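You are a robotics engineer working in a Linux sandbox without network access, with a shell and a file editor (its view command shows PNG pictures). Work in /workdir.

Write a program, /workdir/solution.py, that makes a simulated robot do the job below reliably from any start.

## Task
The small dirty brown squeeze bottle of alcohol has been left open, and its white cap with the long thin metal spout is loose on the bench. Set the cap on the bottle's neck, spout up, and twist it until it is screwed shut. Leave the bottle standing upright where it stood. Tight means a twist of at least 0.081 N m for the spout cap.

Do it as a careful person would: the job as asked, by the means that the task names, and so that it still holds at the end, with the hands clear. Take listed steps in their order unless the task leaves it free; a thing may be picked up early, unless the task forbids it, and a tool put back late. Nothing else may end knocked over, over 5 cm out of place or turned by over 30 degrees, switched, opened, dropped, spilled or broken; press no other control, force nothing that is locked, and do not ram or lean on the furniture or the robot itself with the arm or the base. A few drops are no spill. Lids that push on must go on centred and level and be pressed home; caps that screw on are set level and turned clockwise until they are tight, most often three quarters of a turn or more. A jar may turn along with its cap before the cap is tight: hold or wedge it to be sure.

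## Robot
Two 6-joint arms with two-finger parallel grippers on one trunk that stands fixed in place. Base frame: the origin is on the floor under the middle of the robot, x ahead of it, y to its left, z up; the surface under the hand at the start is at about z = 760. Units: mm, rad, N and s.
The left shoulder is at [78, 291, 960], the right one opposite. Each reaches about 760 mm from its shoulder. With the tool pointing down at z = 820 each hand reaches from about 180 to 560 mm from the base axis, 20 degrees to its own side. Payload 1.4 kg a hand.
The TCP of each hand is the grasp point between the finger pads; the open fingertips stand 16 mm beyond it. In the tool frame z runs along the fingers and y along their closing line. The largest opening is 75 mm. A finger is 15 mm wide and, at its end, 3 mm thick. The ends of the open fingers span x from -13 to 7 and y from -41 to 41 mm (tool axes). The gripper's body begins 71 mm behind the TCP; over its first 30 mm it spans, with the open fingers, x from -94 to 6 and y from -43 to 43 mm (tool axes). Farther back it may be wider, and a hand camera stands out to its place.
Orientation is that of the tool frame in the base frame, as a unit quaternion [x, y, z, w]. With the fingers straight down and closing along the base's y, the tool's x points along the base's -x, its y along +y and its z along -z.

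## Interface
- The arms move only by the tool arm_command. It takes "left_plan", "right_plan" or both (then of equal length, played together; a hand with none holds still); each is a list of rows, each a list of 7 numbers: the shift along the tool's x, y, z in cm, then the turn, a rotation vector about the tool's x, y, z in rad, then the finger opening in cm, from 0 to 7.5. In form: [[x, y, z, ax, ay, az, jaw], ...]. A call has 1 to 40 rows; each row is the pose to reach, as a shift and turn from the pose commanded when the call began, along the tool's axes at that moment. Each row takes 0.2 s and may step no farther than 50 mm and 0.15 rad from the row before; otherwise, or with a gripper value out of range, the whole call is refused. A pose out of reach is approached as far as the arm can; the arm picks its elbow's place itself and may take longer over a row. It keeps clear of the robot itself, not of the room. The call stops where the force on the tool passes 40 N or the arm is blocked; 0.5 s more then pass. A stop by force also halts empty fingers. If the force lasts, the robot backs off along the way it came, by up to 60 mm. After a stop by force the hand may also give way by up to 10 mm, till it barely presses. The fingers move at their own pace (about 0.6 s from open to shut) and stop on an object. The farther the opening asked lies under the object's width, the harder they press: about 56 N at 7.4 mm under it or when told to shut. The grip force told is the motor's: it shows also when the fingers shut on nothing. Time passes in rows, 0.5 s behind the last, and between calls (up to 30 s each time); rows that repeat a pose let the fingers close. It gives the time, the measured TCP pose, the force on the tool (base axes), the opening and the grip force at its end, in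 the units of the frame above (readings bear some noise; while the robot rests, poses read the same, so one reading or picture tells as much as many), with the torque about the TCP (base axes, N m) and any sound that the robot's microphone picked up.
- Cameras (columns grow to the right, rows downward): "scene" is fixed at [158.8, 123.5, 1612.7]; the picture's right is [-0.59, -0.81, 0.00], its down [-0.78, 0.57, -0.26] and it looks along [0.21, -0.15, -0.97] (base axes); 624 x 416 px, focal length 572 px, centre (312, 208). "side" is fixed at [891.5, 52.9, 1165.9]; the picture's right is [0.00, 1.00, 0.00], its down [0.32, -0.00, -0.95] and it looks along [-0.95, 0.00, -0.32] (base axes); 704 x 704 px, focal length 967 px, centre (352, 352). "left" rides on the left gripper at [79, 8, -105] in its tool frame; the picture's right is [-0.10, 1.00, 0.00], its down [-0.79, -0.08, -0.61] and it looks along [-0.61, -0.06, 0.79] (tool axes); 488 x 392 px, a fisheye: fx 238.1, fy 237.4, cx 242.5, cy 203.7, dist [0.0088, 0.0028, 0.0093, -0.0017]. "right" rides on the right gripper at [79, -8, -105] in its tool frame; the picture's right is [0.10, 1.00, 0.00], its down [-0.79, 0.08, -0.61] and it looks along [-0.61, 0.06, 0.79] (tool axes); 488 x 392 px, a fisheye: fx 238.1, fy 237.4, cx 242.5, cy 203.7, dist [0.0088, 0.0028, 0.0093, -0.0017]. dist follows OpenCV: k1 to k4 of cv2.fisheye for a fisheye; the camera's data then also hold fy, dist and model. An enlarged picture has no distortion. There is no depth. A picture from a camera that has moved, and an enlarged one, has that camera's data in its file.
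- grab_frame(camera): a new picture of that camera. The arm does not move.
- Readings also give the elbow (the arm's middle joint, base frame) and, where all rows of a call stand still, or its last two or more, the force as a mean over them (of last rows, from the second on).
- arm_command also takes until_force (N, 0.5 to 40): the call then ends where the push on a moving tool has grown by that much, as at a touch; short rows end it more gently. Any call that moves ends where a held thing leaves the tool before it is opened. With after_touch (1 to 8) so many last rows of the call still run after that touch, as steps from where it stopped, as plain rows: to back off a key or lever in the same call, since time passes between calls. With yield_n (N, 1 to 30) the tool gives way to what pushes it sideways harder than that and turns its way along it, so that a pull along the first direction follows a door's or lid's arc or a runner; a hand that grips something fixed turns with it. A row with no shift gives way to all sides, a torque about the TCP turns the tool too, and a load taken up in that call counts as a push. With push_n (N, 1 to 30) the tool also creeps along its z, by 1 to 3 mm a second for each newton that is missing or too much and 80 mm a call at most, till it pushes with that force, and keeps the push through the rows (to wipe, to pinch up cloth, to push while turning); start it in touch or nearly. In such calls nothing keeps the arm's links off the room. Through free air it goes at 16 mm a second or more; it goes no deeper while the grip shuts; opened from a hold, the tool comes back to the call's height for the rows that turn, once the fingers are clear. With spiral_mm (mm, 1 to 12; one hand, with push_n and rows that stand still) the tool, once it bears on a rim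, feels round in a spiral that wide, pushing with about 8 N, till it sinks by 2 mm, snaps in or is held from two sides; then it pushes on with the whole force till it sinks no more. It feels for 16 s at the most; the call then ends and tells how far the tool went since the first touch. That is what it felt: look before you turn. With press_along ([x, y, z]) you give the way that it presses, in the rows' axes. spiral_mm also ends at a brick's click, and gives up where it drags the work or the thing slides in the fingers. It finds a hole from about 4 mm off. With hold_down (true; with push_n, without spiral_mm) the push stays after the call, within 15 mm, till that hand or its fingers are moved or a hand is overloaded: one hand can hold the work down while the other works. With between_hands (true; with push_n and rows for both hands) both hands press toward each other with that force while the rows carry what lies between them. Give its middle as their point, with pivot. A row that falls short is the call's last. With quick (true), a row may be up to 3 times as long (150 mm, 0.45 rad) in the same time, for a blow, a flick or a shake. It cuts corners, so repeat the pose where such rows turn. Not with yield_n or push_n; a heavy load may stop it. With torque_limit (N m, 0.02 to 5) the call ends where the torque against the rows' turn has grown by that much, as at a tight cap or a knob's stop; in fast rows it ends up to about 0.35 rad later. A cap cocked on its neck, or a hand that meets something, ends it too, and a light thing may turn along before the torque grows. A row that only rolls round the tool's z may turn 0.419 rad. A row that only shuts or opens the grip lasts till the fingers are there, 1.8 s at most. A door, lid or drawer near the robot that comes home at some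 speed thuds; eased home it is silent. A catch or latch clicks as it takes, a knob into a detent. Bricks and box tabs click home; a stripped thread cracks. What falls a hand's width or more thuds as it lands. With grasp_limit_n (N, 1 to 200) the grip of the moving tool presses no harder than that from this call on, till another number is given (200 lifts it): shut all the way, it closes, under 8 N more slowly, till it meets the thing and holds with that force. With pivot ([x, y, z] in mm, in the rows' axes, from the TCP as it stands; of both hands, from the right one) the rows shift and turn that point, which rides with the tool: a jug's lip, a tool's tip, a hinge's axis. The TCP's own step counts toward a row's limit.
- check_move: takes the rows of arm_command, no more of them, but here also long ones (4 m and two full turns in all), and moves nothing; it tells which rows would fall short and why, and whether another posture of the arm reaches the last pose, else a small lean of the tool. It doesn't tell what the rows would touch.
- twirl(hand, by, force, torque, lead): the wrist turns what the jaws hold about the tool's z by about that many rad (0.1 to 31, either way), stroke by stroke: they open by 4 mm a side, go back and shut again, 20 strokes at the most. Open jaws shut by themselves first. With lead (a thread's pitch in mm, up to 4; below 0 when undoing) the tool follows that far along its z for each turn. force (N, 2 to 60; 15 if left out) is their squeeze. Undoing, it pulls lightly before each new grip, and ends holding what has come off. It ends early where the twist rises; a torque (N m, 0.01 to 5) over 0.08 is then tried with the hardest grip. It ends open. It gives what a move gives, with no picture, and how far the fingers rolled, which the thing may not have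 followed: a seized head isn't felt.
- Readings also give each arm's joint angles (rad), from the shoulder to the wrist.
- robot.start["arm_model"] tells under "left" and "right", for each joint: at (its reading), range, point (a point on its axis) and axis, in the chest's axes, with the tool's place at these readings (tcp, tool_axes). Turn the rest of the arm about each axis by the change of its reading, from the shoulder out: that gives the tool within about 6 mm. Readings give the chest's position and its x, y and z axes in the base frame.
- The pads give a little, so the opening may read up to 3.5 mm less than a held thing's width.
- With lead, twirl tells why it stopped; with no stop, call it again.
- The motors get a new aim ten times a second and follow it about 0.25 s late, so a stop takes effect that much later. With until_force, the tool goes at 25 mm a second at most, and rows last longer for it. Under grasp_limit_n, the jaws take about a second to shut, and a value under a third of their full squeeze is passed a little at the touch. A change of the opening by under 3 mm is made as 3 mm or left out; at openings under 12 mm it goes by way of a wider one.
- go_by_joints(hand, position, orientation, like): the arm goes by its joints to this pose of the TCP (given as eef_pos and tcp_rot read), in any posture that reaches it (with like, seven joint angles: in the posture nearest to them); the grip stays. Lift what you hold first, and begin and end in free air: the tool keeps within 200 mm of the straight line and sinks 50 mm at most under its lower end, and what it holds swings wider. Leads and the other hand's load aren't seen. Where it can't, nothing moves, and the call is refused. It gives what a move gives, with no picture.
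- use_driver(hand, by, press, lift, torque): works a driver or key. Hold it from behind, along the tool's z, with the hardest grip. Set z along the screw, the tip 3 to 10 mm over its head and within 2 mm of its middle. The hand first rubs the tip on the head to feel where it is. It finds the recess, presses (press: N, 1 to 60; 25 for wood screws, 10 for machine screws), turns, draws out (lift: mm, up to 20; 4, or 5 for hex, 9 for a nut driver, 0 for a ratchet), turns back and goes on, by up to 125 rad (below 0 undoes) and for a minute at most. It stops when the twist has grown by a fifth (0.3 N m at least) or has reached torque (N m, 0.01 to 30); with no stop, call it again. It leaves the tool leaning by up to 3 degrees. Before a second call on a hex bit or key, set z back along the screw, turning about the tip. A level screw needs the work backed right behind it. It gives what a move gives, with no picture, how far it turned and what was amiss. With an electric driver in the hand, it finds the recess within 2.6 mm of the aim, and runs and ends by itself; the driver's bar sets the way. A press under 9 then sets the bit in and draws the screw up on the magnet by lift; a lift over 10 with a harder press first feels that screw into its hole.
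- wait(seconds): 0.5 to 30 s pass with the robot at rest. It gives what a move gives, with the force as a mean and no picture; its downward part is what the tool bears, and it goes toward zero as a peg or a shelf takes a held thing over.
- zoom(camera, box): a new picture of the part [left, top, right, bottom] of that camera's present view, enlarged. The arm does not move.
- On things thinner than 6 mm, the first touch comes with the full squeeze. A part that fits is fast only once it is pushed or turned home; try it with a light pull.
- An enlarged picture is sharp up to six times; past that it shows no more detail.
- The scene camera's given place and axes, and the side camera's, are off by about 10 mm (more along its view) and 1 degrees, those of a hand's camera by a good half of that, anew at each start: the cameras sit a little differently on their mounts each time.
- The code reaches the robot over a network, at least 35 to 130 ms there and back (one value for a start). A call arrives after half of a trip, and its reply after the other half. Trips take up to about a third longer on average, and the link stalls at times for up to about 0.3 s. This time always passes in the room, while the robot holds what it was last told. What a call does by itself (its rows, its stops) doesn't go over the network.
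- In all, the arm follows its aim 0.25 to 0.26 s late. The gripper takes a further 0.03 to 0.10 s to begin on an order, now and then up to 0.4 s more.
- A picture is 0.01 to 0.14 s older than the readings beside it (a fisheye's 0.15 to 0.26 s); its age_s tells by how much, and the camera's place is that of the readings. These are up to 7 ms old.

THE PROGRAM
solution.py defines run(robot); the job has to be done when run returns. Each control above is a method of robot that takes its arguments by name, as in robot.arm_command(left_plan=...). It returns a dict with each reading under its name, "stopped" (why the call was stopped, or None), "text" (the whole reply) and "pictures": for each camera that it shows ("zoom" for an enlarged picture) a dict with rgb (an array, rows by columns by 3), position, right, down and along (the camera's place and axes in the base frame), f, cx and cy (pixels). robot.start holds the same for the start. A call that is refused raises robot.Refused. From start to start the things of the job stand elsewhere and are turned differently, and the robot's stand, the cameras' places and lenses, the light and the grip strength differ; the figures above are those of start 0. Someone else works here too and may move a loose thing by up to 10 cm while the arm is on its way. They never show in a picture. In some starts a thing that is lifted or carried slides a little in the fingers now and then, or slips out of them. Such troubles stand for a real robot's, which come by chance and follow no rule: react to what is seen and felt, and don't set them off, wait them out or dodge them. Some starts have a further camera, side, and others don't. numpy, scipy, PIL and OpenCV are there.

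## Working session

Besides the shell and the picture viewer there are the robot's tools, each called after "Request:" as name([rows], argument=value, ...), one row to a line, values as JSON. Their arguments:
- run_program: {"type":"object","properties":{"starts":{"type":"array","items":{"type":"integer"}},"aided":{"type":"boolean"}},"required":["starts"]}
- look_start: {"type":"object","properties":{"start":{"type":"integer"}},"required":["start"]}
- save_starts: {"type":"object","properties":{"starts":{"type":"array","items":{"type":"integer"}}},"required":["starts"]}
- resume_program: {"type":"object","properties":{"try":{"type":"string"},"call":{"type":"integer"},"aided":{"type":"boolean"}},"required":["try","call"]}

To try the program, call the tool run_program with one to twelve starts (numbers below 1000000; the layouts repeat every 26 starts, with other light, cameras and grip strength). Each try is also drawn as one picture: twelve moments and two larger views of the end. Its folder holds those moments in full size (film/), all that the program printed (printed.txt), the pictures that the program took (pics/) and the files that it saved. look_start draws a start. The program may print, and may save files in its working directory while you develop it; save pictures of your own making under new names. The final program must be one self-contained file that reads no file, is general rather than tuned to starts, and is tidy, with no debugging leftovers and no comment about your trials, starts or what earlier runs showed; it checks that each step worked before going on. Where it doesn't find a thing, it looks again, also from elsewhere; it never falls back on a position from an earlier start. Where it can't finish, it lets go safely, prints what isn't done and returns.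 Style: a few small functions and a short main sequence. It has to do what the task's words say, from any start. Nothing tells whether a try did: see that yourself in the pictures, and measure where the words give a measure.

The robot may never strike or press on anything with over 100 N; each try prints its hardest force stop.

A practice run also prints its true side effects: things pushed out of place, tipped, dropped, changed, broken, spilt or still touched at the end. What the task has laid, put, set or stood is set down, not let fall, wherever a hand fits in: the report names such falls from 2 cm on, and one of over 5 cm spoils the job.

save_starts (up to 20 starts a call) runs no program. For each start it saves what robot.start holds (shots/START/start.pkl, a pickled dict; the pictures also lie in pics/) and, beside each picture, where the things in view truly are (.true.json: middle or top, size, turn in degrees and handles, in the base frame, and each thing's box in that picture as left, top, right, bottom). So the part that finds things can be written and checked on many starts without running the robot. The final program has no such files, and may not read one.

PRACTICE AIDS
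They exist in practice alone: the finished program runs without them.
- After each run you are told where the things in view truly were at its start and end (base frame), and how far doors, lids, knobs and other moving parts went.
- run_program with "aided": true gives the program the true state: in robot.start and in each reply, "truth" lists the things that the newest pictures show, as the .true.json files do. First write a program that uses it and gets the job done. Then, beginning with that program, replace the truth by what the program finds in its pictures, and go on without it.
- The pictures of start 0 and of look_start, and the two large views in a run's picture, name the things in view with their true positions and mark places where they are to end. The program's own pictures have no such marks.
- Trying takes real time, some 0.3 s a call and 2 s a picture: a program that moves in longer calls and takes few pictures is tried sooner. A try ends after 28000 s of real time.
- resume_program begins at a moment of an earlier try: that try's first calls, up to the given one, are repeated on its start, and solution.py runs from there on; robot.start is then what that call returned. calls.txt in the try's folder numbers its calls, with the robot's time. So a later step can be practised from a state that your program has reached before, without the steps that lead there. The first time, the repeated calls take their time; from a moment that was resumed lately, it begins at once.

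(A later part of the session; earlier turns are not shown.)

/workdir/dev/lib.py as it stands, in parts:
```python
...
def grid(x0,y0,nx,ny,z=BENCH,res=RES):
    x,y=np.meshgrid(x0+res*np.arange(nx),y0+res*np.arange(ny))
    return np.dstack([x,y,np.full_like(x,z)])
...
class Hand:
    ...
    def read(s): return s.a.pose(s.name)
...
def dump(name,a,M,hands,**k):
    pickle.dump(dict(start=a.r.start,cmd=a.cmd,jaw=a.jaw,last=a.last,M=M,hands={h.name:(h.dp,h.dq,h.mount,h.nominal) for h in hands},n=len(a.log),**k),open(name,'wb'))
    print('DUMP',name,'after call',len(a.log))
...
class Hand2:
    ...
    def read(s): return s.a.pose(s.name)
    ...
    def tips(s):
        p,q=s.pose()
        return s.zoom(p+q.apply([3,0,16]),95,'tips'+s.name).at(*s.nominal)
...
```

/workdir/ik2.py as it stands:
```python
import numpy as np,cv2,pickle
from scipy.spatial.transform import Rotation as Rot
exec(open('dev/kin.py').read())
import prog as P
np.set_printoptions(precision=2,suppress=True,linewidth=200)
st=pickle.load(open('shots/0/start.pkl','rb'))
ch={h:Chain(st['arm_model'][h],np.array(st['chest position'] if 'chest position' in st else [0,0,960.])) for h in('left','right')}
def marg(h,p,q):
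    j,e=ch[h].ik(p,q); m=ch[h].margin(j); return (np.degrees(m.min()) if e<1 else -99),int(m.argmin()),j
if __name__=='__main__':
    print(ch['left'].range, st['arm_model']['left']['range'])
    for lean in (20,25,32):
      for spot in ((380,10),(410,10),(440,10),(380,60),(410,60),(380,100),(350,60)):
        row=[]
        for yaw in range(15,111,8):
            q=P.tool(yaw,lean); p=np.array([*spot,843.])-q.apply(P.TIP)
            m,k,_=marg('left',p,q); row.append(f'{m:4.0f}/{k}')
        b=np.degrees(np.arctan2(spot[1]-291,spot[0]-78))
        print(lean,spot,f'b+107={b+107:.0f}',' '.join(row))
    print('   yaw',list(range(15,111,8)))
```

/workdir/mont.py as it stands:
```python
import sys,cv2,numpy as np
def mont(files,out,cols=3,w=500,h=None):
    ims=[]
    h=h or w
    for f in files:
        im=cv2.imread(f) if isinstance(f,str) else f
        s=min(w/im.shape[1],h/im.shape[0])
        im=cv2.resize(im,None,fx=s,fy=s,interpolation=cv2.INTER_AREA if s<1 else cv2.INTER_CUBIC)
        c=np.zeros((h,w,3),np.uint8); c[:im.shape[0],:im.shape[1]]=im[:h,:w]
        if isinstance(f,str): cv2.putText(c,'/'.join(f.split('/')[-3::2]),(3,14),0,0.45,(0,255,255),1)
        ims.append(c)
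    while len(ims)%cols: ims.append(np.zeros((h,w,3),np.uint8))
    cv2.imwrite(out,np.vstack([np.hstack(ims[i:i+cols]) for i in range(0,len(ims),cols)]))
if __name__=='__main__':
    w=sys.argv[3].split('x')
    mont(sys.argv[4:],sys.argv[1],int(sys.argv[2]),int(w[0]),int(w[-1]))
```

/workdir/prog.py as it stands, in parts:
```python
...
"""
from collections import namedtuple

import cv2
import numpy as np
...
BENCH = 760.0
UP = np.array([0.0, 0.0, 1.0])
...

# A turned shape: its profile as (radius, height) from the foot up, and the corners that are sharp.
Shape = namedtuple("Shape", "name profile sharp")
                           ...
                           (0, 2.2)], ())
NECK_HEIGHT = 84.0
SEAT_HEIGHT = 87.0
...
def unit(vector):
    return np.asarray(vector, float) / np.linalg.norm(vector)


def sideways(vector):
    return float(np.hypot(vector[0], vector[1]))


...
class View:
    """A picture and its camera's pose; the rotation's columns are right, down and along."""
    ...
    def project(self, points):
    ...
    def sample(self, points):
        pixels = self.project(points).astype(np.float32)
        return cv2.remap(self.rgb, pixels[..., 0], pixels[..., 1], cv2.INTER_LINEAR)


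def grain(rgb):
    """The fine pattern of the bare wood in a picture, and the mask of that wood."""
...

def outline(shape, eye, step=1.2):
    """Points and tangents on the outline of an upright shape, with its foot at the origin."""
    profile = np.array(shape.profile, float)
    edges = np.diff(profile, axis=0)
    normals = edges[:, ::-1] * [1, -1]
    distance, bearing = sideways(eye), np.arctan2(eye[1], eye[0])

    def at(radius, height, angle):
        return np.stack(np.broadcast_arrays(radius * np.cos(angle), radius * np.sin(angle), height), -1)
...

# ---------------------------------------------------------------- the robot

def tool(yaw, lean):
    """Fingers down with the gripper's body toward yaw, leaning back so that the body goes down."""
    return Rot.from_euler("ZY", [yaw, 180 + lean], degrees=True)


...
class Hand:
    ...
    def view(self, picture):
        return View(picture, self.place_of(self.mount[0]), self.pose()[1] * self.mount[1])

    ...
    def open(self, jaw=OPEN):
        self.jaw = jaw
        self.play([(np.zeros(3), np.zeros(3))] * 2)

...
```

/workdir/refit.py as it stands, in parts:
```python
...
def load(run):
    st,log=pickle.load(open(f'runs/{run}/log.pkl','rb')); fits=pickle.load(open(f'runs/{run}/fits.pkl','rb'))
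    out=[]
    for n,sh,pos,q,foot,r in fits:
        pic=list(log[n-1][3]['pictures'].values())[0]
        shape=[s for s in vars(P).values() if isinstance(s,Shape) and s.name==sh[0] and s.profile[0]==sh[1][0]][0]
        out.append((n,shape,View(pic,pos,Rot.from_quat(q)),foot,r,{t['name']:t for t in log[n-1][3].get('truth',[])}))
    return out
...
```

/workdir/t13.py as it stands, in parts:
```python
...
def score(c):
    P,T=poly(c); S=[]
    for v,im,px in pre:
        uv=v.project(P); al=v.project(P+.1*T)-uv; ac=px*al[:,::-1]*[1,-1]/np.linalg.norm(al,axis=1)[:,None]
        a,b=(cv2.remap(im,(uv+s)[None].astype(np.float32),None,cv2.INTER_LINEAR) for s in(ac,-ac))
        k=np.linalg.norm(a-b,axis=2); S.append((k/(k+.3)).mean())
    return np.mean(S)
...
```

View /workdir/v/m.png

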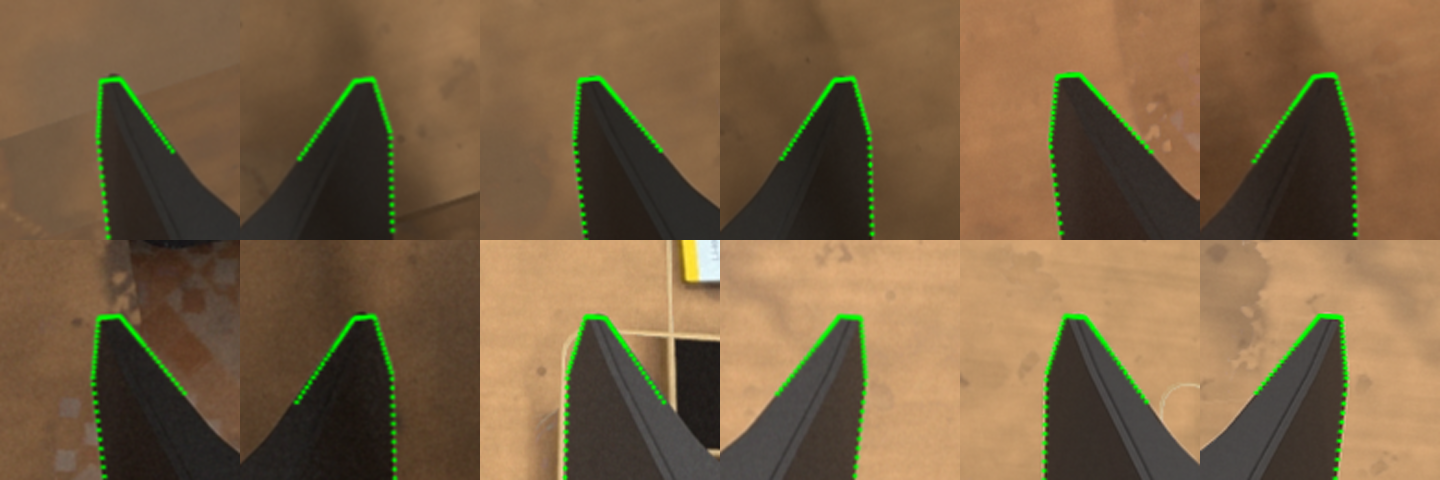

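```bash
cd /workdir && cp prog.py dev/prog_v1.py && python3 - <<'E'
s=open('prog.py').read()
a=s.index('# A turned shape'); b=s.index('NECK_HEIGHT =')
s=s[:a]+s[b:]
a=s.index('def outline(shape'); b=s.index('# ---------------------------------------------------------------- the robot')
s=s[:a]+'''class Turned:
    """An upright round thing: its profile as (radius, height) from the foot up, and its sharp corners."""

    def __init__(self, name, profile, sharp=()):
        self.name, self.profile, self.sharp = name, np.array(profile, float), sharp
        self.top = self.profile[-1, 1] * UP

    def outline(self, eye, step=1.2):
        """Points and tangents on the outline that an eye sees, with the foot at the origin."""
        profile, edges = self.profile, np.diff(self.profile, axis=0)
        normals = edges[:, ::-1] * [1, -1]
        distance, bearing = sideways(eye), np.arctan2(eye[1], eye[0])

        def at(radius, height, angle):
            return np.stack(np.broadcast_arrays(radius * np.cos(angle), radius * np.sin(angle), height), -1)

        def facing(k, angle):
            return (normals[k, 0] * (distance * np.cos(angle - bearing) - profile[k, 0])
                    + normals[k, 1] * (eye[2] - profile[k, 1]) > 0)

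        points, tangents = [], []
        for k, ((radius, height), edge, normal) in enumerate(zip(profile, edges, normals)):
            cosine = (normal[0] * radius - normal[1] * (eye[2] - height)) / (normal[0] * distance + 1e-9)
            if abs(cosine) < 1:
                count = max(1, int(np.hypot(*edge) / step / 4))
                r, z = (profile[k] + np.outer((np.arange(count) + 0.5) / count, edge)).T
                for angle in (bearing - np.arccos(cosine), bearing + np.arccos(cosine)):
                    points.append(at(r, z, angle))
                    tangents.append(at(r + edge[0], z + edge[1], angle) - points[-1])
            if k and edges[k - 1] @ normal > 0:
                angle = np.arange(0, 2 * np.pi, step / radius / (2 if k in self.sharp else 1))
                seen = np.logical_or if k in self.sharp else np.logical_xor
                angle = angle[seen(facing(k - 1, angle), facing(k, angle))]
                points.append(at(radius, height, angle))
                tangents.append(at(1, 0, angle + np.pi / 2))
        return np.vstack(points), np.vstack(tangents)


class Fingertips:
    """The open fingers as their own camera sees them, in the tool frame."""
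    top = 16 * UP
    corners = np.array([(-15.5, 37.5, 4), (-4.6, 37.5, 16), (6, 37.5, 16), (6, 40.4, 16),
                        (6.5, 41.4, 8), (6.5, 43.6, -4)])

    def outline(self, eye):
        points = np.linspace(self.corners[:-1], self.corners[1:], 21)[1::2].reshape(-1, 3)
        tangents = np.tile(np.diff(self.corners, axis=0), (10, 1))
        return tuple(np.vstack([half, half * [1, -1, 1]]) for half in (points, tangents))


BOTTLE = Turned("bottle", [(0, 0), (16, 0), (17.3, 2.5), (17.3, 64), (16.6, 69), (14.8, 73),
                           (11.8, 76.3), (7.95, 78.3), (7.95, 84), (0, 84)], sharp=(8,))
CAP = Turned("cap", [(0, 0), (9.75, 0), (9.75, 1.2), (8.9, 2.2), (0, 2.2)])
RAISED_CAP = Turned("cap", [(0, -9), (10.1, -9), (10.7, -8), (10.7, -1), (9.75, 1.2), (8.9, 2.2), (0, 2.2)])


def edge_scores(view, shape, foot, shifts, width):
    """For each shift of the shape, how well its outline lies on edges of that width (0 to 1)."""
    points, tangents = shape.outline(view.position - foot)
    points = points + foot
    along = view.project(points + 0.01 * tangents) - view.project(points)
    pixels = max(1.0, width * view.focal[0] / np.linalg.norm(view.position - foot))
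    across = pixels * along[:, ::-1] * [1, -1] / np.linalg.norm(along, axis=1)[:, None]
    image = np.log(cv2.GaussianBlur(view.rgb.astype(np.float32), (0, 0), 0.5 * pixels) + 12)
    seen = view.project(points + shifts[:, None])
    one, other = (cv2.remap(image, (seen + side).astype(np.float32), None, cv2.INTER_LINEAR,
                            borderMode=cv2.BORDER_REPLICATE) for side in (across, -across))
    contrast = np.linalg.norm(one - other, axis=2)
    return (contrast / (contrast + 0.3)).mean(1)


def fit(view, shape, foot, reach, depth=0.0):
    """The shape's foot, within reach sideways and depth along the line of sight, and its score."""
    sight, gone = unit(foot + shape.top - view.position), 0.0
    for wide, deep in ((reach, depth), (max(reach / 4, 2.5), depth), (1.6, depth), (0.6, depth / 3), (0.2, depth / 9)):
        flat = np.linspace(-wide, wide, 17)
        steps = np.unique(np.clip(gone + np.linspace(-deep, deep, 9), -depth, depth)) - gone
        x, y, t = (grid.ravel() for grid in np.meshgrid(flat, flat, steps))
        shifts = np.column_stack([x, y, 0 * x]) + np.outer(t, sight)
        scores = edge_scores(view, shape, foot, shifts, max(wide / 7, 0.15))
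        foot, gone = foot + shifts[scores.argmax()], gone + t[scores.argmax()]
    return foot, scores.max()


'''+s[b:]
s=s.replace("from collections import namedtuple\n\n","")
open('prog.py','w').write(s)
E
cat > t14.py <<'E'
from prog import *
import pickle,time
np.set_printoptions(precision=1,suppress=True,linewidth=200)
D=pickle.load(open('v/tips.pkl','rb')); F=Fingertips(); t=time.time(); n=0
for a,b,V,m in D:
    o=[]
    for p,pos,q in V:
        f,s=fit(View(p,pos,Rot.from_quat(q)),F,np.zeros(3),14,22); n+=1
        c=pos-f; o.append(f'{(c-m) if m is not None else c} {s:.2f}')
    print(a,b[0],' | '.join(o))
print((time.time()-t)/n)
E
python3 t14.py
```

```text
_start2 l [-0.3 -0.1 -0. ] 0.68 | [-0.2 -0.1 -0. ] 0.67
_start2 r [-0.5 -0.3  0.2] 0.67 | [-0.3 -0.2 -0.3] 0.68
_start3 l [ 0.  -0.1  0.1] 0.66 | [ 0.  -0.1  0.1] 0.68
_start3 r [-0.4 -0.  -0. ] 0.75 | [-0.4 -0.  -0. ] 0.73
_start4 l [-0.2  0.1  0.1] 0.78 | [ 0.1  0.1 -0.4] 0.75
_start4 r [0.3 0.2 0. ] 0.72 | [0.2 0.2 0. ] 0.71
start10 l [0.1 0.2 0. ] 0.67 | [-0.1  0.3  0. ] 0.59 | [0.1 0.2 0. ] 0.69
start10 r [-0.4  0.2 -0.1] 0.61 | [-0.5  0.2 -0.1] 0.71 | [-0.5  0.3  0.9] 0.65
start11 l [ 0.3  0.  -0.4] 0.75 | [0.2 0.  0.1] 0.72
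start11 r [-0.2 -0.1 -0.1] 0.75 | [-0.1 -0.1 -0.1] 0.76
start12 l [-0.2 -0.   0.1] 0.65 | [-0.1 -0.1  0.1] 0.66 | [-0.1 -0.1  0.1] 0.72
start12 r [-0.2 -0.1 -0.3] 0.73 | [-0.1 -0.1 -0.3] 0.73
start13 l [-0.   0.2 -0.3] 0.69 | [ 0.   0.2 -0.3] 0.69
start13 r [  74.3   -4.  -103.7] 0.75 | [  74.3   -4.  -103.7] 0.75 | [  74.2   -4.  -103.7] 0.64 | [  74.2   -4.  -103.2] 0.76
start14 l [ 0.3  0.2 -0.1] 0.66 | [ 0.4  0.2 -0.1] 0.65
start14 r [ 0.1 -0.   0.1] 0.76 | [0.1 0.  0.1] 0.73
start15 l [0.1 0.  0. ] 0.70 | [ 0.1 -0.   0. ] 0.70
start15 r [-0.3 -0.1  0.4] 0.75 | [-0.4 -0.1  0.4] 0.73
start16 l [0.2 0.1 0.3] 0.68 | [0.3 0.1 0.3] 0.65
start16 r [-0.6 -0.   0.4] 0.74 | [-0.6  0.   0.4] 0.75
start18 l [ 0.1  0.  -0.1] 0.75 | [ 0.1  0.  -0.1] 0.75
start18 r [-0.1 -0.1  0.3] 0.80 | [-0.1 -0.1  0.3] 0.78
_start5 l [ 86.9   8.  -98.6] 0.64 | [ 86.7   8.  -98.6] 0.67 | [ 86.8   7.9 -98.1] 0.75 | [ 86.7   8.  -98.1] 0.74
_start6 l [ 0.4  0.  -0.2] 0.64 | [0.  0.1 0.3] 0.67 | [0.1 0.1 0.3] 0.76
_start6 r [-0.1  0.   0.1] 0.75 | [0.  0.1 0.1] 0.73
_start8 l [-0.1 -0.1  0.1] 0.67 | [-0.1 -0.1  0.1] 0.68
_start8 r [-0.3  0.1  0. ] 0.75 | [-0.2  0.1  0. ] 0.68
_start9 l [ 0.6 -0.  -0.1] 0.69 | [ 0.7 -0.  -0.6] 0.69
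_start9 r [-0.5 -0.1  0.3] 0.73 | [-0.3 -0.1 -0.2] 0.72
0.13957266012827554
```

```bash
cd /workdir && cat > t15.py <<'E'
from prog import *
import pickle,time,glob
from mont import mont
np.set_printoptions(precision=2,suppress=True,linewidth=200)
def scenes():
    out=[]
    for d in sorted(glob.glob('runs/019*')+glob.glob('runs/020*')):
        st,log=pickle.load(open(d+'/log.pkl','rb'))
        g=[r for n,t,k,r,_ in log if t=='gscene']; z=[r for n,t,k,r,_ in log if t=='zscene' and k['box'][2]-k['box'][0]>300]
        T={t['name']:t['centre'] for t in g[0]['truth']}
        out.append((d[-7:],g[0]['pictures']['scene'],z[0]['pictures']['zoom'] if z else None,T['spout cap'],T['alcohol squeeze bottle']))
    return out
if __name__=='__main__':
    S=scenes(); pickle.dump(S,open('v/scenes.pkl','wb'))
    mont([s[2]['rgb'][:,:,::-1].copy() for s in S if s[2] is not None][:9],'v/m.png',3,500,334)
    print(S[0][2]['rgb'].shape)
E
python3 t15.py
```

```text
(416, 624, 3)
```

View /workdir/v/m.png

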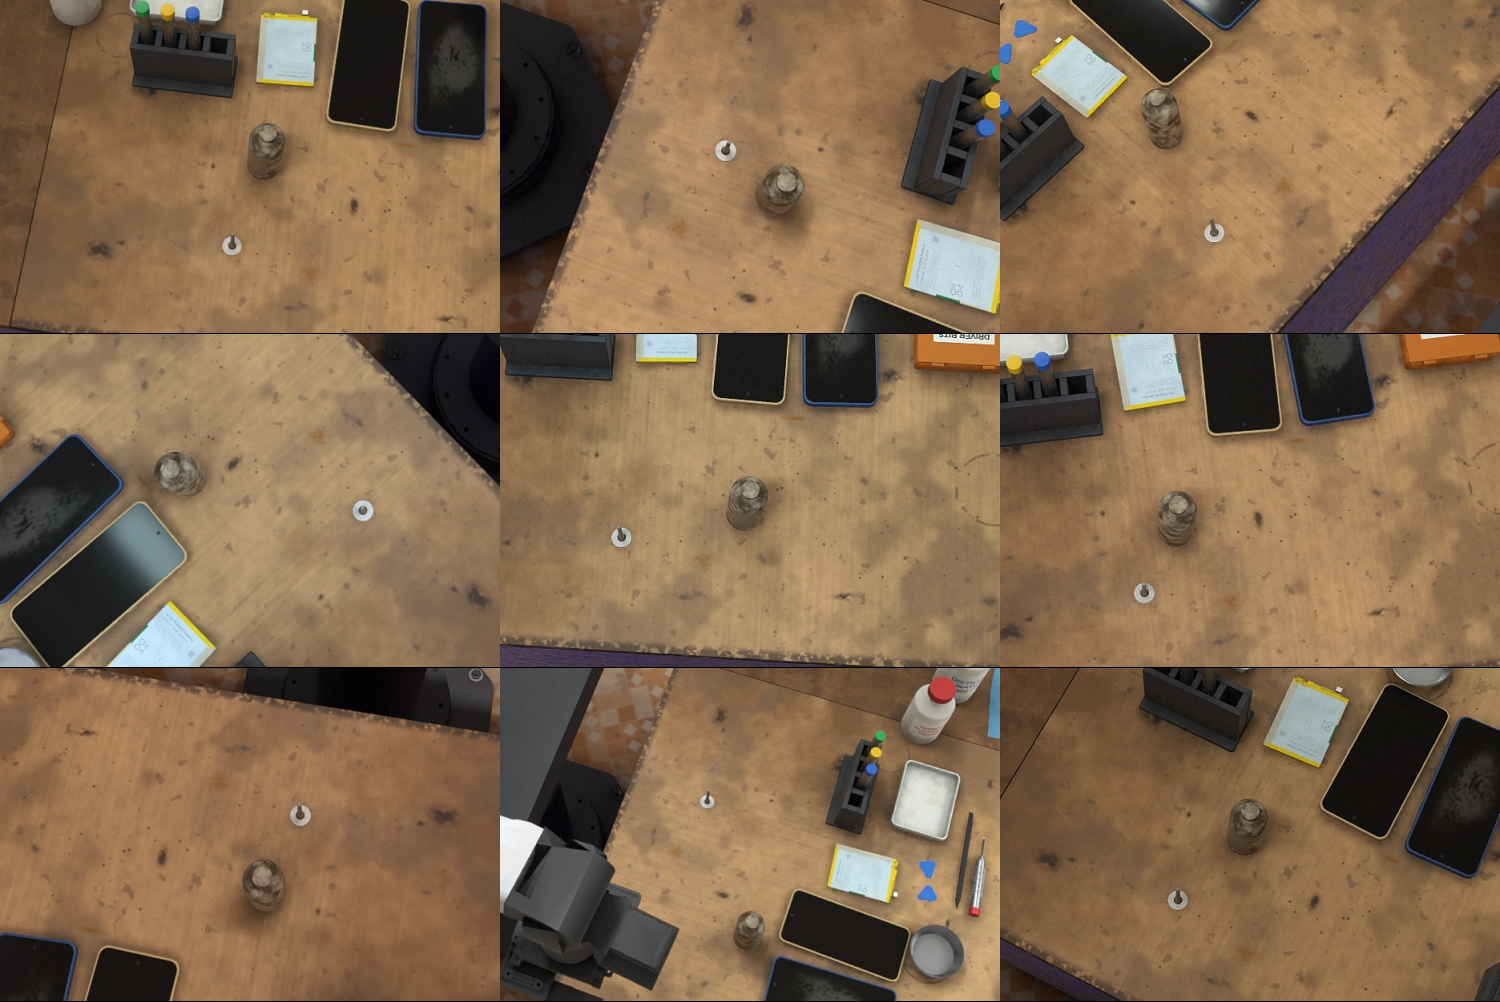

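```bash
cd /workdir && cat > t16.py <<'E'
from prog import *
import pickle,time,glob,json
from mont import mont
np.set_printoptions(precision=2,suppress=True,linewidth=200)
S=pickle.load(open('v/scenes.pkl','rb'))
def cands(view,shape,n=4):
    x,y=np.meshgrid(np.arange(260,640,1.5),np.arange(-350,200,1.5))
    pts=np.dstack([x,y,np.full_like(x,BENCH+0.6*shape.top[2])])
    im=np.log(view.sample(pts).astype(np.float32)+8)
    r,g,b=np.moveaxis(im-np.median(im[view.sample(pts).min(2)>0],axis=0),2,0)
    if shape is CAP:
        like=(b>0.35)&(b-r>0.25)&(r>-0.25); size=5
    else:
        like=(b-r>0.1)&(b-r<0.48)&(r<0.05)&(r>-1.1)&(np.abs(g-r-0.5*(b-r))<0.06); size=9
    like=like.astype(np.float32)
    sc=cv2.GaussianBlur(like,(0,0),size)-(2.0 if shape is CAP else 1.0)*cv2.GaussianBlur(like,(0,0),3*size)
    pk=(sc==cv2.dilate(sc,np.ones((15,15))))
    o=np.argsort(-sc[pk])[:n]
    return [(p*[1,1,0]+BENCH*UP,s) for p,s in zip(pts[pk][o],sc[pk][o])],(r,g,b,pts,like)
if __name__=='__main__':
    ims=[]
    for name,g,z,cap,bot in S:
        v=View(g); line=name; L=[]
        for sh,t in((CAP,cap),(BOTTLE,bot)):
            C,(r,gg,b,pts,like)=cands(v,sh); L.append(like)
            m=np.linalg.norm(pts[...,:2]-C[0][0][:2],axis=2)<(8 if sh is CAP else 13)
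            line+=f' | {sh.name} r{np.median(r[m]):.2f} b-r{np.median((b-r)[m]):.2f} g-r{np.median((gg-r)[m]):.2f} '+' '.join(f'{sideways(p[:2]-t[:2]):.0f}:{s:.2f}' for p,s in C[:3])
        print(line); ims.append((np.dstack([L[0],L[1],L[0]])*255).astype(np.uint8))
    mont(ims,'v/m.png',8,180,260)
E
python3 t16.py
```

```text
_start2 | cap r0.24 b-r0.47 g-r0.20 20:0.30 126:0.20 317:0.11 | bottle r-0.08 b-r0.40 g-r0.18 229:0.56 306:0.46 22:0.46
_start3 | cap r0.23 b-r0.50 g-r0.22 24:0.28 71:0.22 234:0.08 | bottle r-0.08 b-r0.37 g-r0.17 253:0.52 252:0.38 21:0.37
_start4 | cap r0.27 b-r0.50 g-r0.22 11:0.30 282:0.24 175:0.12 | bottle r-0.25 b-r0.25 g-r0.13 12:0.48 262:0.48 389:0.43
start10 | cap r0.21 b-r0.47 g-r0.21 7:0.32 217:0.28 395:0.27 | bottle r-0.22 b-r0.26 g-r0.13 8:0.48 141:0.39 248:0.30
start11 | cap r0.23 b-r0.47 g-r0.21 14:0.28 134:0.14 416:0.11 | bottle r-0.29 b-r0.24 g-r0.13 14:0.47 179:0.36 175:0.22
start12 | cap r0.25 b-r0.49 g-r0.22 13:0.28 411:0.28 444:0.26 | bottle r-0.28 b-r0.25 g-r0.14 14:0.50 173:0.16 206:0.15
start13 | cap r0.23 b-r0.48 g-r0.22 12:0.28 149:0.22 176:0.20 | bottle r-0.22 b-r0.26 g-r0.14 10:0.43 291:0.32 131:0.31
start14 | cap r0.20 b-r0.50 g-r0.22 16:0.28 49:0.16 366:0.08 | bottle r-0.23 b-r0.26 g-r0.14 16:0.44 168:0.11 83:0.07
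start15 | cap r0.39 b-r0.45 g-r0.23 385:0.41 8:0.31 180:0.19 | bottle r-0.08 b-r0.35 g-r0.16 361:0.47 126:0.45 225:0.41
start16 | cap r0.40 b-r0.48 g-r0.24 382:0.37 13:0.29 101:0.18 | bottle r-0.12 b-r0.39 g-r0.18 258:0.57 199:0.42 12:0.39
start18 | cap r0.25 b-r0.46 g-r0.21 10:0.29 322:0.28 201:0.19 | bottle r0.01 b-r0.20 g-r0.07 391:0.47 136:0.40 4:0.34
_start5 | cap r0.16 b-r0.48 g-r0.21 13:0.28 425:0.27 395:0.27 | bottle r-0.22 b-r0.26 g-r0.13 13:0.48 203:0.46 174:0.28
_start6 | cap r0.34 b-r0.48 g-r0.24 461:0.31 21:0.27 396:0.27 | bottle r-0.84 b-r0.43 g-r0.20 167:0.47 20:0.43 267:0.24
_start8 | cap r0.22 b-r0.47 g-r0.21 21:0.28 371:0.26 67:0.14 | bottle r-0.07 b-r0.40 g-r0.17 253:0.57 219:0.47 23:0.44
_start9 | cap r0.29 b-r0.46 g-r0.19 15:0.29 359:0.28 133:0.13 | bottle r-0.05 b-r0.41 g-r0.18 276:0.52 12:0.45 341:0.15
```

View /workdir/v/m.png

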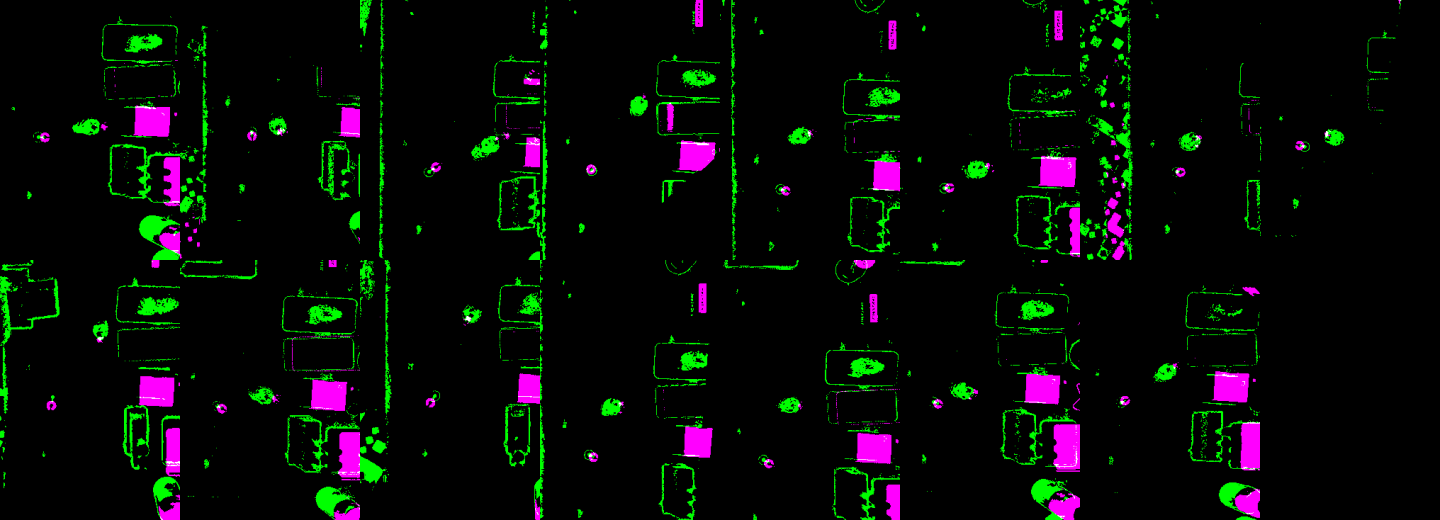

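```bash
cd /workdir && grep -h "^\[1.\] fit cap\|^\[[3-5].\] fit bottle" runs/019*/trace.txt runs/020*/trace.txt | grep " 760. \]" | awk '{for(i=1;i<=NF;i++) if($i ~ /^s=/) printf "%s:%s ",$3,$i}'; echo; cat > t17.py <<'E'
from prog import *
import pickle,time,glob,json
np.set_printoptions(precision=2,suppress=True,linewidth=200)
S=pickle.load(open('v/scenes.pkl','rb'))
def cands(view,shape,n=3):
    x,y=np.meshgrid(np.arange(250,650,1.5),np.arange(-380,260,1.5))
    pts=np.dstack([x,y,np.full_like(x,BENCH)])
    rgb=view.sample(pts+0.6*shape.top)
    im=np.log(rgb.astype(np.float32)+8)
    r,g,b=np.moveaxis(im-np.median(im[grain(rgb)[1]>0],axis=0),2,0)
    pale,green=b-r,g-r-0.5*(b-r)
    wood=(np.abs(pale)<0.14)&(np.abs(green)<0.06)&(r>-0.9)
    if shape is CAP: like=(pale>0.3)&(np.abs(green)<0.1)&(r>-0.1); inner,outer=9,24
    else: like=(pale>0.12)&(pale<0.45)&(r<0.1)&(r>-1.1)&(np.abs(green)<0.06); inner,outer=15,40
    def disc(mask,rad):
        k=cv2.getStructuringElement(cv2.MORPH_ELLIPSE,(2*round(rad/1.5)+1,)*2).astype(np.float32)
        return cv2.filter2D(mask.astype(np.float32),-1,k/k.sum())
    sc=cv2.GaussianBlur(disc(like,inner)*disc(wood,outer)**2,(0,0),1.5)
    pk=(sc==cv2.dilate(sc,np.ones((21,21))))
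    o=np.argsort(-sc[pk])[:n]
    return list(zip(pts[pk][o],sc[pk][o]))
if __name__=='__main__':
    for name,g,z,cap,bot in S:
        v=View(g); line=name
        for sh,t in((CAP,cap),(BOTTLE,bot)):
            line+=f' | {sh.name} '+' '.join(f'{sideways(p[:2]-t[:2]):.0f}:{s:.2f}/{fit(v,sh,p,10)[1]:.2f}' for p,s in cands(v,sh))
        print(line)
    for s in range(40):
        st=pickle.load(open(f'shots/{s}/start.pkl','rb')); T=json.load(open(f'shots/{s}/pics/000_scene.true.json')); T=T if isinstance(T,list) else T['things']
        T={t['name']:t['centre'] for t in T}; v=View(st['pictures']['scene']); line=''
        for sh,nm in((CAP,'spout cap'),(BOTTLE,'alcohol squeeze bottle')):
            C=cands(v,sh,2)
            if nm not in T: line+=f' | {sh.name} hidden {C[0][1]:.2f}'
            else: line+=f' | {sh.name} '+' '.join(f'{sideways(p[:2]-T[nm][:2]):.0f}:{s:.2f}' for p,s in C)
        print(s,line,end='\n' if s%2 else '   ##   ')
E
python3 t17.py
```

```text
cap:s=0.66 bottle:s=0.48 cap:s=0.66 bottle:s=0.50 cap:s=0.65 bottle:s=0.50 cap:s=0.65 bottle:s=0.56 cap:s=0.68 bottle:s=0.43 cap:s=0.60 bottle:s=0.56 cap:s=0.65 bottle:s=0.54 cap:s=0.71 bottle:s=0.51 cap:s=0.64 bottle:s=0.51 bottle:s=0.55 bottle:s=0.53 cap:s=0.66 bottle:s=0.48 cap:s=0.63 bottle:s=0.52 cap:s=0.68 bottle:s=0.50 
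_start2 | cap 22:0.39/0.68 363:0.19/0.54 132:0.18/0.59 | bottle 22:0.52/0.57 221:0.26/0.23 360:0.22/0.31
_start3 | cap 24:0.40/0.70 315:0.26/0.38 71:0.18/0.59 | bottle 19:0.56/0.55 322:0.29/0.27 228:0.27/0.31
_start4 | cap 11:0.40/0.70 176:0.12/0.59 202:0.12/0.46 | bottle 13:0.42/0.62 257:0.24/0.23 121:0.20/0.37
start10 | cap 7:0.44/0.70 199:0.15/0.41 198:0.13/0.63 | bottle 9:0.61/0.57 430:0.41/0.24 357:0.30/0.26
start11 | cap 13:0.39/0.72 137:0.15/0.57 180:0.14/0.46 | bottle 12:0.59/0.62 330:0.23/0.27 120:0.17/0.36
start12 | cap 13:0.38/0.70 107:0.17/0.64 202:0.14/0.43 | bottle 14:0.56/0.61 169:0.34/0.36 264:0.24/0.34
start13 | cap 13:0.41/0.73 86:0.14/0.64 132:0.13/0.40 | bottle 11:0.55/0.62 142:0.35/0.31 129:0.31/0.31
start14 | cap 16:0.40/0.69 50:0.17/0.64 288:0.00/0.48 | bottle 15:0.60/0.59 183:0.32/0.30 185:0.26/0.30
start15 | cap 9:0.40/0.69 179:0.19/0.59 289:0.15/0.47 | bottle 8:0.58/0.60 469:0.40/0.42 322:0.40/0.31
start16 | cap 13:0.41/0.73 106:0.17/0.62 183:0.15/0.44 | bottle 9:0.52/0.60 246:0.26/0.26 197:0.20/0.27
start18 | cap 9:0.39/0.69 199:0.25/0.60 191:0.14/0.43 | bottle 5:0.56/0.57 335:0.38/0.31 384:0.37/0.32
_start5 | cap 15:0.39/0.68 128:0.17/0.63 210:0.14/0.41 | bottle 13:0.60/0.57 274:0.39/0.28 318:0.34/0.31
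_start6 | cap 21:0.39/0.72 126:0.15/0.59 195:0.15/0.45 | bottle 20:0.58/0.58 202:0.36/0.35 348:0.25/0.35
_start8 | cap 21:0.40/0.68 354:0.23/0.44 68:0.20/0.64 | bottle 21:0.58/0.59 242:0.27/0.24 84:0.18/0.33
_start9 | cap 14:0.41/0.70 138:0.16/0.55 360:0.15/0.44 | bottle 12:0.58/0.61 268:0.26/0.26 346:0.18/0.20
0  | cap 10:0.38 194:0.14 | bottle 13:0.58 67:0.15   ##   1  | cap 12:0.34 208:0.14 | bottle 17:0.56 167:0.30
2  | cap 22:0.36 341:0.24 | bottle 22:0.60 110:0.24   ##   3  | cap 22:0.28 315:0.27 | bottle 22:0.56 134:0.26
4  | cap 15:0.12 217:0.12 | bottle 14:0.38 261:0.25   ##   5  | cap 15:0.39 128:0.16 | bottle 13:0.60 275:0.43
6  | cap 19:0.28 196:0.13 | bottle 19:0.59 202:0.32   ##   7  | cap 7:0.37 323:0.18 | bottle 4:0.40 433:0.35
8  | cap 21:0.38 354:0.22 | bottle 20:0.58 241:0.24   ##   9  | cap 14:0.40 360:0.19 | bottle 14:0.61 266:0.25
10  | cap 10:0.25 272:0.19 | bottle 7:0.59 357:0.34   ##   11  | cap 13:0.35 180:0.14 | bottle 13:0.56 120:0.20
12  | cap 13:0.39 108:0.15 | bottle 17:0.55 172:0.33   ##   13  | cap 13:0.38 86:0.15 | bottle 11:0.54 129:0.30
14  | cap 16:0.39 48:0.11 | bottle 14:0.62 183:0.36   ##   15  | cap 292:0.16 178:0.16 | bottle 7:0.58 469:0.40
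16  | cap 13:0.36 183:0.14 | bottle 7:0.57 110:0.19   ##   17  | cap 11:0.33 186:0.13 | bottle 10:0.60 72:0.26
18  | cap 9:0.37 198:0.22 | bottle 6:0.52 384:0.37   ##   19  | cap 11:0.41 264:0.19 | bottle 11:0.54 360:0.43
20  | cap 5:0.38 206:0.13 | bottle 11:0.55 161:0.19   ##   21  | cap 3:0.34 445:0.26 | bottle 4:0.54 98:0.16
22  | cap 6:0.36 390:0.30 | bottle 49:0.25 11:0.24   ##   23  | cap 14:0.42 210:0.14 | bottle 12:0.63 414:0.43
24  | cap 22:0.34 195:0.13 | bottle 28:0.52 197:0.30   ##   25  | cap 8:0.34 187:0.14 | bottle 8:0.60 82:0.26
26  | cap 11:0.37 103:0.17 | bottle 17:0.58 158:0.39   ##   27  | cap 357:0.20 275:0.15 | bottle 17:0.35 267:0.26
28  | cap 12:0.39 192:0.15 | bottle 7:0.48 259:0.26   ##   29  | cap 13:0.37 383:0.20 | bottle 15:0.55 341:0.29
30  | cap 9:0.19 139:0.18 | bottle 12:0.50 261:0.19   ##   31  | cap 24:0.43 96:0.17 | bottle 26:0.51 216:0.24
32  | cap 19:0.37 178:0.15 | bottle 28:0.52 184:0.33   ##   33  | cap 18:0.40 383:0.20 | bottle 17:0.54 348:0.24
34  | cap 29:0.35 354:0.22 | bottle 25:0.58 100:0.24   ##   35  | cap 15:0.38 341:0.19 | bottle 16:0.62 273:0.25
36  | cap 18:0.34 174:0.14 | bottle 26:0.29 177:0.24   ##   37  | cap 13:0.36 447:0.20 | bottle 12:0.60 332:0.26
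38  | cap 3:0.36 111:0.15 | bottle 9:0.54 81:0.22   ##   39  | cap 17:0.38 211:0.18 | bottle 12:0.34 55:0.21
```

```bash
cd /workdir && cat > t18.py <<'E'
from ik2 import *
D=list(range(-140,-59,10))
print('delta          ',' '.join(f'{d:6d}' for d in D))
for lean in (40,48):
  for spot in ((378,-90),(418,23),(450,-60),(519,-34),(464,-200),(510,-193),(385,60),(430,60),(560,-100)):
   for hs in((52,100),(170,)):
    row=[]; b=np.degrees(np.arctan2(spot[1]+291,spot[0]-78))
    for d in D:
        m,k=min(marg('right',np.array([*spot,760.+h]),P.tool(b+d,lean))[:2] for h in hs); row.append(f'{m:4.0f}/{k}')
    if hs[0]==52 or spot in((519,-34),(418,23)): print(lean,f'{str(spot):12s}',' '.join(row),hs)
E
python3 t18.py
```

```text
delta             -140   -130   -120   -110   -100    -90    -80    -70    -60
40 (378, -90)    -10/5    3/5   17/5   31/5   35/3   23/3   13/3    2/3   -8/3 (52, 100)
40 (418, 23)     -15/5   -2/5   11/5   25/5   21/3    2/3  -99/3  -99/3  -99/3 (52, 100)
40 (418, 23)     -15/5   -2/5   11/5   24/3    8/3  -99/3  -99/3  -99/3  -99/3 (170,)
40 (450, -60)    -15/5   -1/5   12/5   26/5   26/3   11/3   -9/3  -99/3  -99/3 (52, 100)
40 (519, -34)    -17/5   -5/5    9/5   22/5    1/3  -99/3  -99/3  -99/3  -99/3 (52, 100)
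40 (519, -34)    -17/5   -5/5    9/5   15/3  -99/3  -99/3  -99/3  -99/3  -99/3 (170,)
40 (464, -200)   -14/5   -0/5   13/5   27/5   33/3   20/3    7/3   -6/3  -99/3 (52, 100)
40 (510, -193)   -16/5   -3/5   11/5   24/5   26/3   11/3  -11/3  -99/3  -99/3 (52, 100)
40 (385, 60)     -15/5   -2/5   12/5   25/5   20/3   -1/3  -99/3  -99/3  -99/3 (52, 100)
40 (430, 60)     -16/5   -3/5   10/5   23/5   10/3  -99/3  -99/3  -99/3  -99/3 (52, 100)
40 (560, -100)   -18/5   -5/5    8/5   21/5  -99/3  -99/3  -99/3  -99/3  -99/3 (52, 100)
48 (378, -90)    -12/5    3/5   19/5   34/5   32/3   19/3    6/3   -6/3  -19/3 (52, 100)
48 (418, 23)     -17/5   -3/5   12/5   27/5   19/3   -7/3  -99/3  -99/3  -99/3 (52, 100)
48 (418, 23)     -17/5   -3/5   12/5   27/5    7/3  -99/3  -99/3  -99/3  -99/3 (170,)
48 (450, -60)    -17/5   -3/5   12/5   28/5   24/3    5/3  -99/3  -99/3  -99/3 (52, 100)
48 (519, -34)    -20/5   -6/5    8/5   23/5  -99/3  -99/3  -99/3  -99/3  -99/3 (52, 100)
48 (519, -34)    -20/5   -6/5    8/5   19/3  -99/3  -99/3  -99/3  -99/3  -99/3 (170,)
48 (464, -200)   -16/5   -1/5   14/5   29/5   31/3   15/3    0/3  -18/3  -99/3 (52, 100)
48 (510, -193)   -18/5   -4/5   11/5   26/5   25/3    5/3  -99/3  -99/3  -99/3 (52, 100)
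48 (385, 60)     -17/5   -3/5   12/5   27/5   18/3  -13/3  -99/3  -99/3  -99/3 (52, 100)
48 (430, 60)     -19/5   -5/5   10/5   25/5    8/3  -99/3  -99/3  -99/3  -99/3 (52, 100)
48 (560, -100)   -20/5   -7/5    7/5   22/5  -99/3  -99/3  -99/3  -99/3  -99/3 (52, 100)
```

```bash
cd /workdir && for s in 6 8 10 11 12 15 18; do grep -E "lower l|twist" runs/020_start$s/trace.txt | grep -v '!' | sed -n '1p;$p' | sed 's/.*| //' | paste - - ; done; grep -n "grip r" runs/020_start15/trace.txt
cat > solution.py <<'E'
import numpy as np
from scipy.spatial.transform import Rotation as Rot
def run(robot):
    R=robot.start
    def go(dz,jaw,n=3,**k):
        nonlocal R
        d=Rot.from_quat(R['right_tcp_rot']).inv().apply([0,0,dz])/10
        R=robot.arm_command(right_plan=[[*map(float,d*(i+1)/n),0,0,0,jaw/10] for i in range(n)],**k)
    def rep(tag):
        T={t['name']:t for t in R['truth']}; b=T['alcohol squeeze bottle']
        print(tag,'z',R['right_eef_pos'][2],'gap',R['right_finger_gap'],'F',R['right_grip_force'],'s',T.get('bottle side',{}).get('now'),b['yaw'],b['tilt'],'click' in R['text'])
    for jaw in(32.5,32,31.5,31):
        go(0,45); go(0,jaw,7,grasp_limit_n=15); rep(f'jaw{jaw}')
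    for dz in(10,4,4,4,4):
        go(0,45); go(dz,45); go(0,0,7,grasp_limit_n=14); rep('up')
    go(0,60)
E
```

```text
cap 408,-7,847 y88 t1 bot 409,-5,760 y155 t1 s0.7	cap 410,-2,845 y177 t1 bot 411,-2,760 y155 t1 s0.8
cap 427,20,847 y99 t2 bot 429,21,760 y-42 t2 s-0.0	cap 430,21,844 y-170 t0 bot 430,21,760 y-41 t0 s-0.0
cap 403,15,847 y94 t0 bot 403,15,760 y5 t0 s3.3	cap 408,17,844 y-176 t0 bot 409,17,760 y5 t0 s3.3
cap 419,17,847 y88 t2 bot 420,19,760 y-175 t2 s3.0	cap 421,23,846 y-179 t2 bot 423,24,762 y-175 t2 s3.1
cap 404,26,848 y92 t1 bot 404,27,760 y-127 t2 s1.4	cap 407,28,844 y-180 t1 bot 408,28,760 y-128 t1 s1.4
cap 400,14,847 y98 t1 bot 401,15,760 y-153 t1	cap 402,17,845 y-168 t1 bot 402,16,760 y-152 t1
cap 412,21,848 y94 t0 bot 412,21,760 y-14 t1 s1.4	cap 412,21,844 y-177 t0 bot 412,21,760 y-14 t0 s1.5
23:[57] grip r 31.6 9.2 | cap 384,141,787 y113 t1 bot 462,-200,760 y178 t0 s3.0
```

Request:
resume_program(try="020_start15", call=55, aided=true)

```text
start 15: the program ran to its end; ended at 103 s after 24 calls; force stops 0; side effects: alcohol bottle/cap is still touched; picture: runs/021_start15/film.png
truly, at the start (base frame, mm): alcohol squeeze bottle middle [464.0, -200.0, 802.0], turned 177.0 degrees; spout cap middle [360.0, -40.0, 782.0], turned 90.0 degrees; bottle side middle [450.0, -199.0, 797.0], slid to -0.0 (shut 0.0, open 5.0); star screwdriver middle [547.0, 24.0, 822.0], turned 90.0 degrees; flat screwdriver middle [547.0, 48.0, 822.0], turned 90.0 degrees; three-wing screwdriver middle [547.0, 72.0, 822.0], turned 90.0 degrees; screwdriver rack middle [545.0, 35.0, 794.0], turned 90.0 degrees; customer phone middle [585.0, -245.0, 764.0], turned 92.0 degrees; bit case lid middle [582.0, -365.0, 780.0], turned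 to -0.0 degrees (shut 0.0, open 110.0); customer phone middle [582.0, -158.0, 764.0], turned 88.0 degrees; bit case middle [580.0, -365.0, 769.0], turned 90.0 degrees; bottle cap middle [610.0, 165.0, 872.0], turned 30.0 degrees; replacement battery middle [585.0, -70.0, 762.0], turned 93.0 degrees; solder reel middle [560.0, -470.0, 774.0], turned 110.0 degrees; jar lid middle [675.0, -340.0, 832.0], turned 100.0 degrees; alcohol refill bottle middle [610.0, 165.0, 817.0], turned 30.0 degrees
truly, at the end (base frame, mm): alcohol squeeze bottle middle [462.0, -198.0, 802.0], turned 177.0 degrees; spout cap middle [384.0, 141.0, 810.0], turned 113.0 degrees; bottle side middle [447.0, -197.0, 797.0], slid to -0.0 (shut 0.0, open 5.0); customer phone middle [582.0, -158.0, 764.0], turned 88.0 degrees; customer phone middle [585.0, -245.0, 764.0], turned 92.0 degrees; three-wing screwdriver middle [547.0, 72.0, 822.0], turned 90.0 degrees; flat screwdriver middle [547.0, 48.0, 822.0], turned 90.0 degrees; screwdriver rack middle [545.0, 35.0, 794.0], turned 90.0 degrees; replacement battery middle [585.0, -70.0, 762.0], turned 93.0 degrees; star screwdriver middle [547.0, 24.0, 822.0], turned 90.0 degrees; bit case lid middle [582.0, -365.0, 780.0], turned to -0.0 degrees (shut 0.0, open 110.0); bit case middle [580.0, -365.0, 769.0], turned 90.0 degrees; alcohol refill bottle middle [610.0, 165.0, 817.0], turned 30.0 degrees; bottle cap middle [610.0, 165.0, 872.0], turned 30.0 degrees; steel dish middle [695.0, -145.0, 771.0], turned 90.0 degrees; jar lid middle [675.0, -340.0, 832.0], turned 100.0 degrees
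truly, parts that move: bottle side slides from 0 (shut) to 5 (open) mm: -0 at the start, -0 to 3.1 on the way, -0 at the end; bit case lid turns from 0 (shut) to 110 (open) degrees: -0 at the start, -0 to -0 on the way, -0 at the end
jaw32.5 z 819.1 gap 32.8 F 6.8 s 1.8 177.0 0 False
jaw32 z 819.1 gap 32.4 F 7.9 s 2.1 177.0 0 False
jaw31.5 z 819.1 gap 31.6 F 9.3 s 3.1 178.0 0 True
jaw31 z 819.1 gap 31.6 F 8.9 s 3.0 178.0 0 True
up z 823.7 gap 32.0 F 8.5 s 2.7 178.0 1 False
up z 828.9 gap 33.2 F 12.8 s 1.1 178.0 0 False
up z 832.0 gap 33.2 F 9.0 s 1.0 177.0 0 False
up z 835.5 gap 33.2 F 8.8 s 1.0 177.0 0 False
up z 839.9 gap 33.2 F 9.6 s 1.1 177.0 0 False
```

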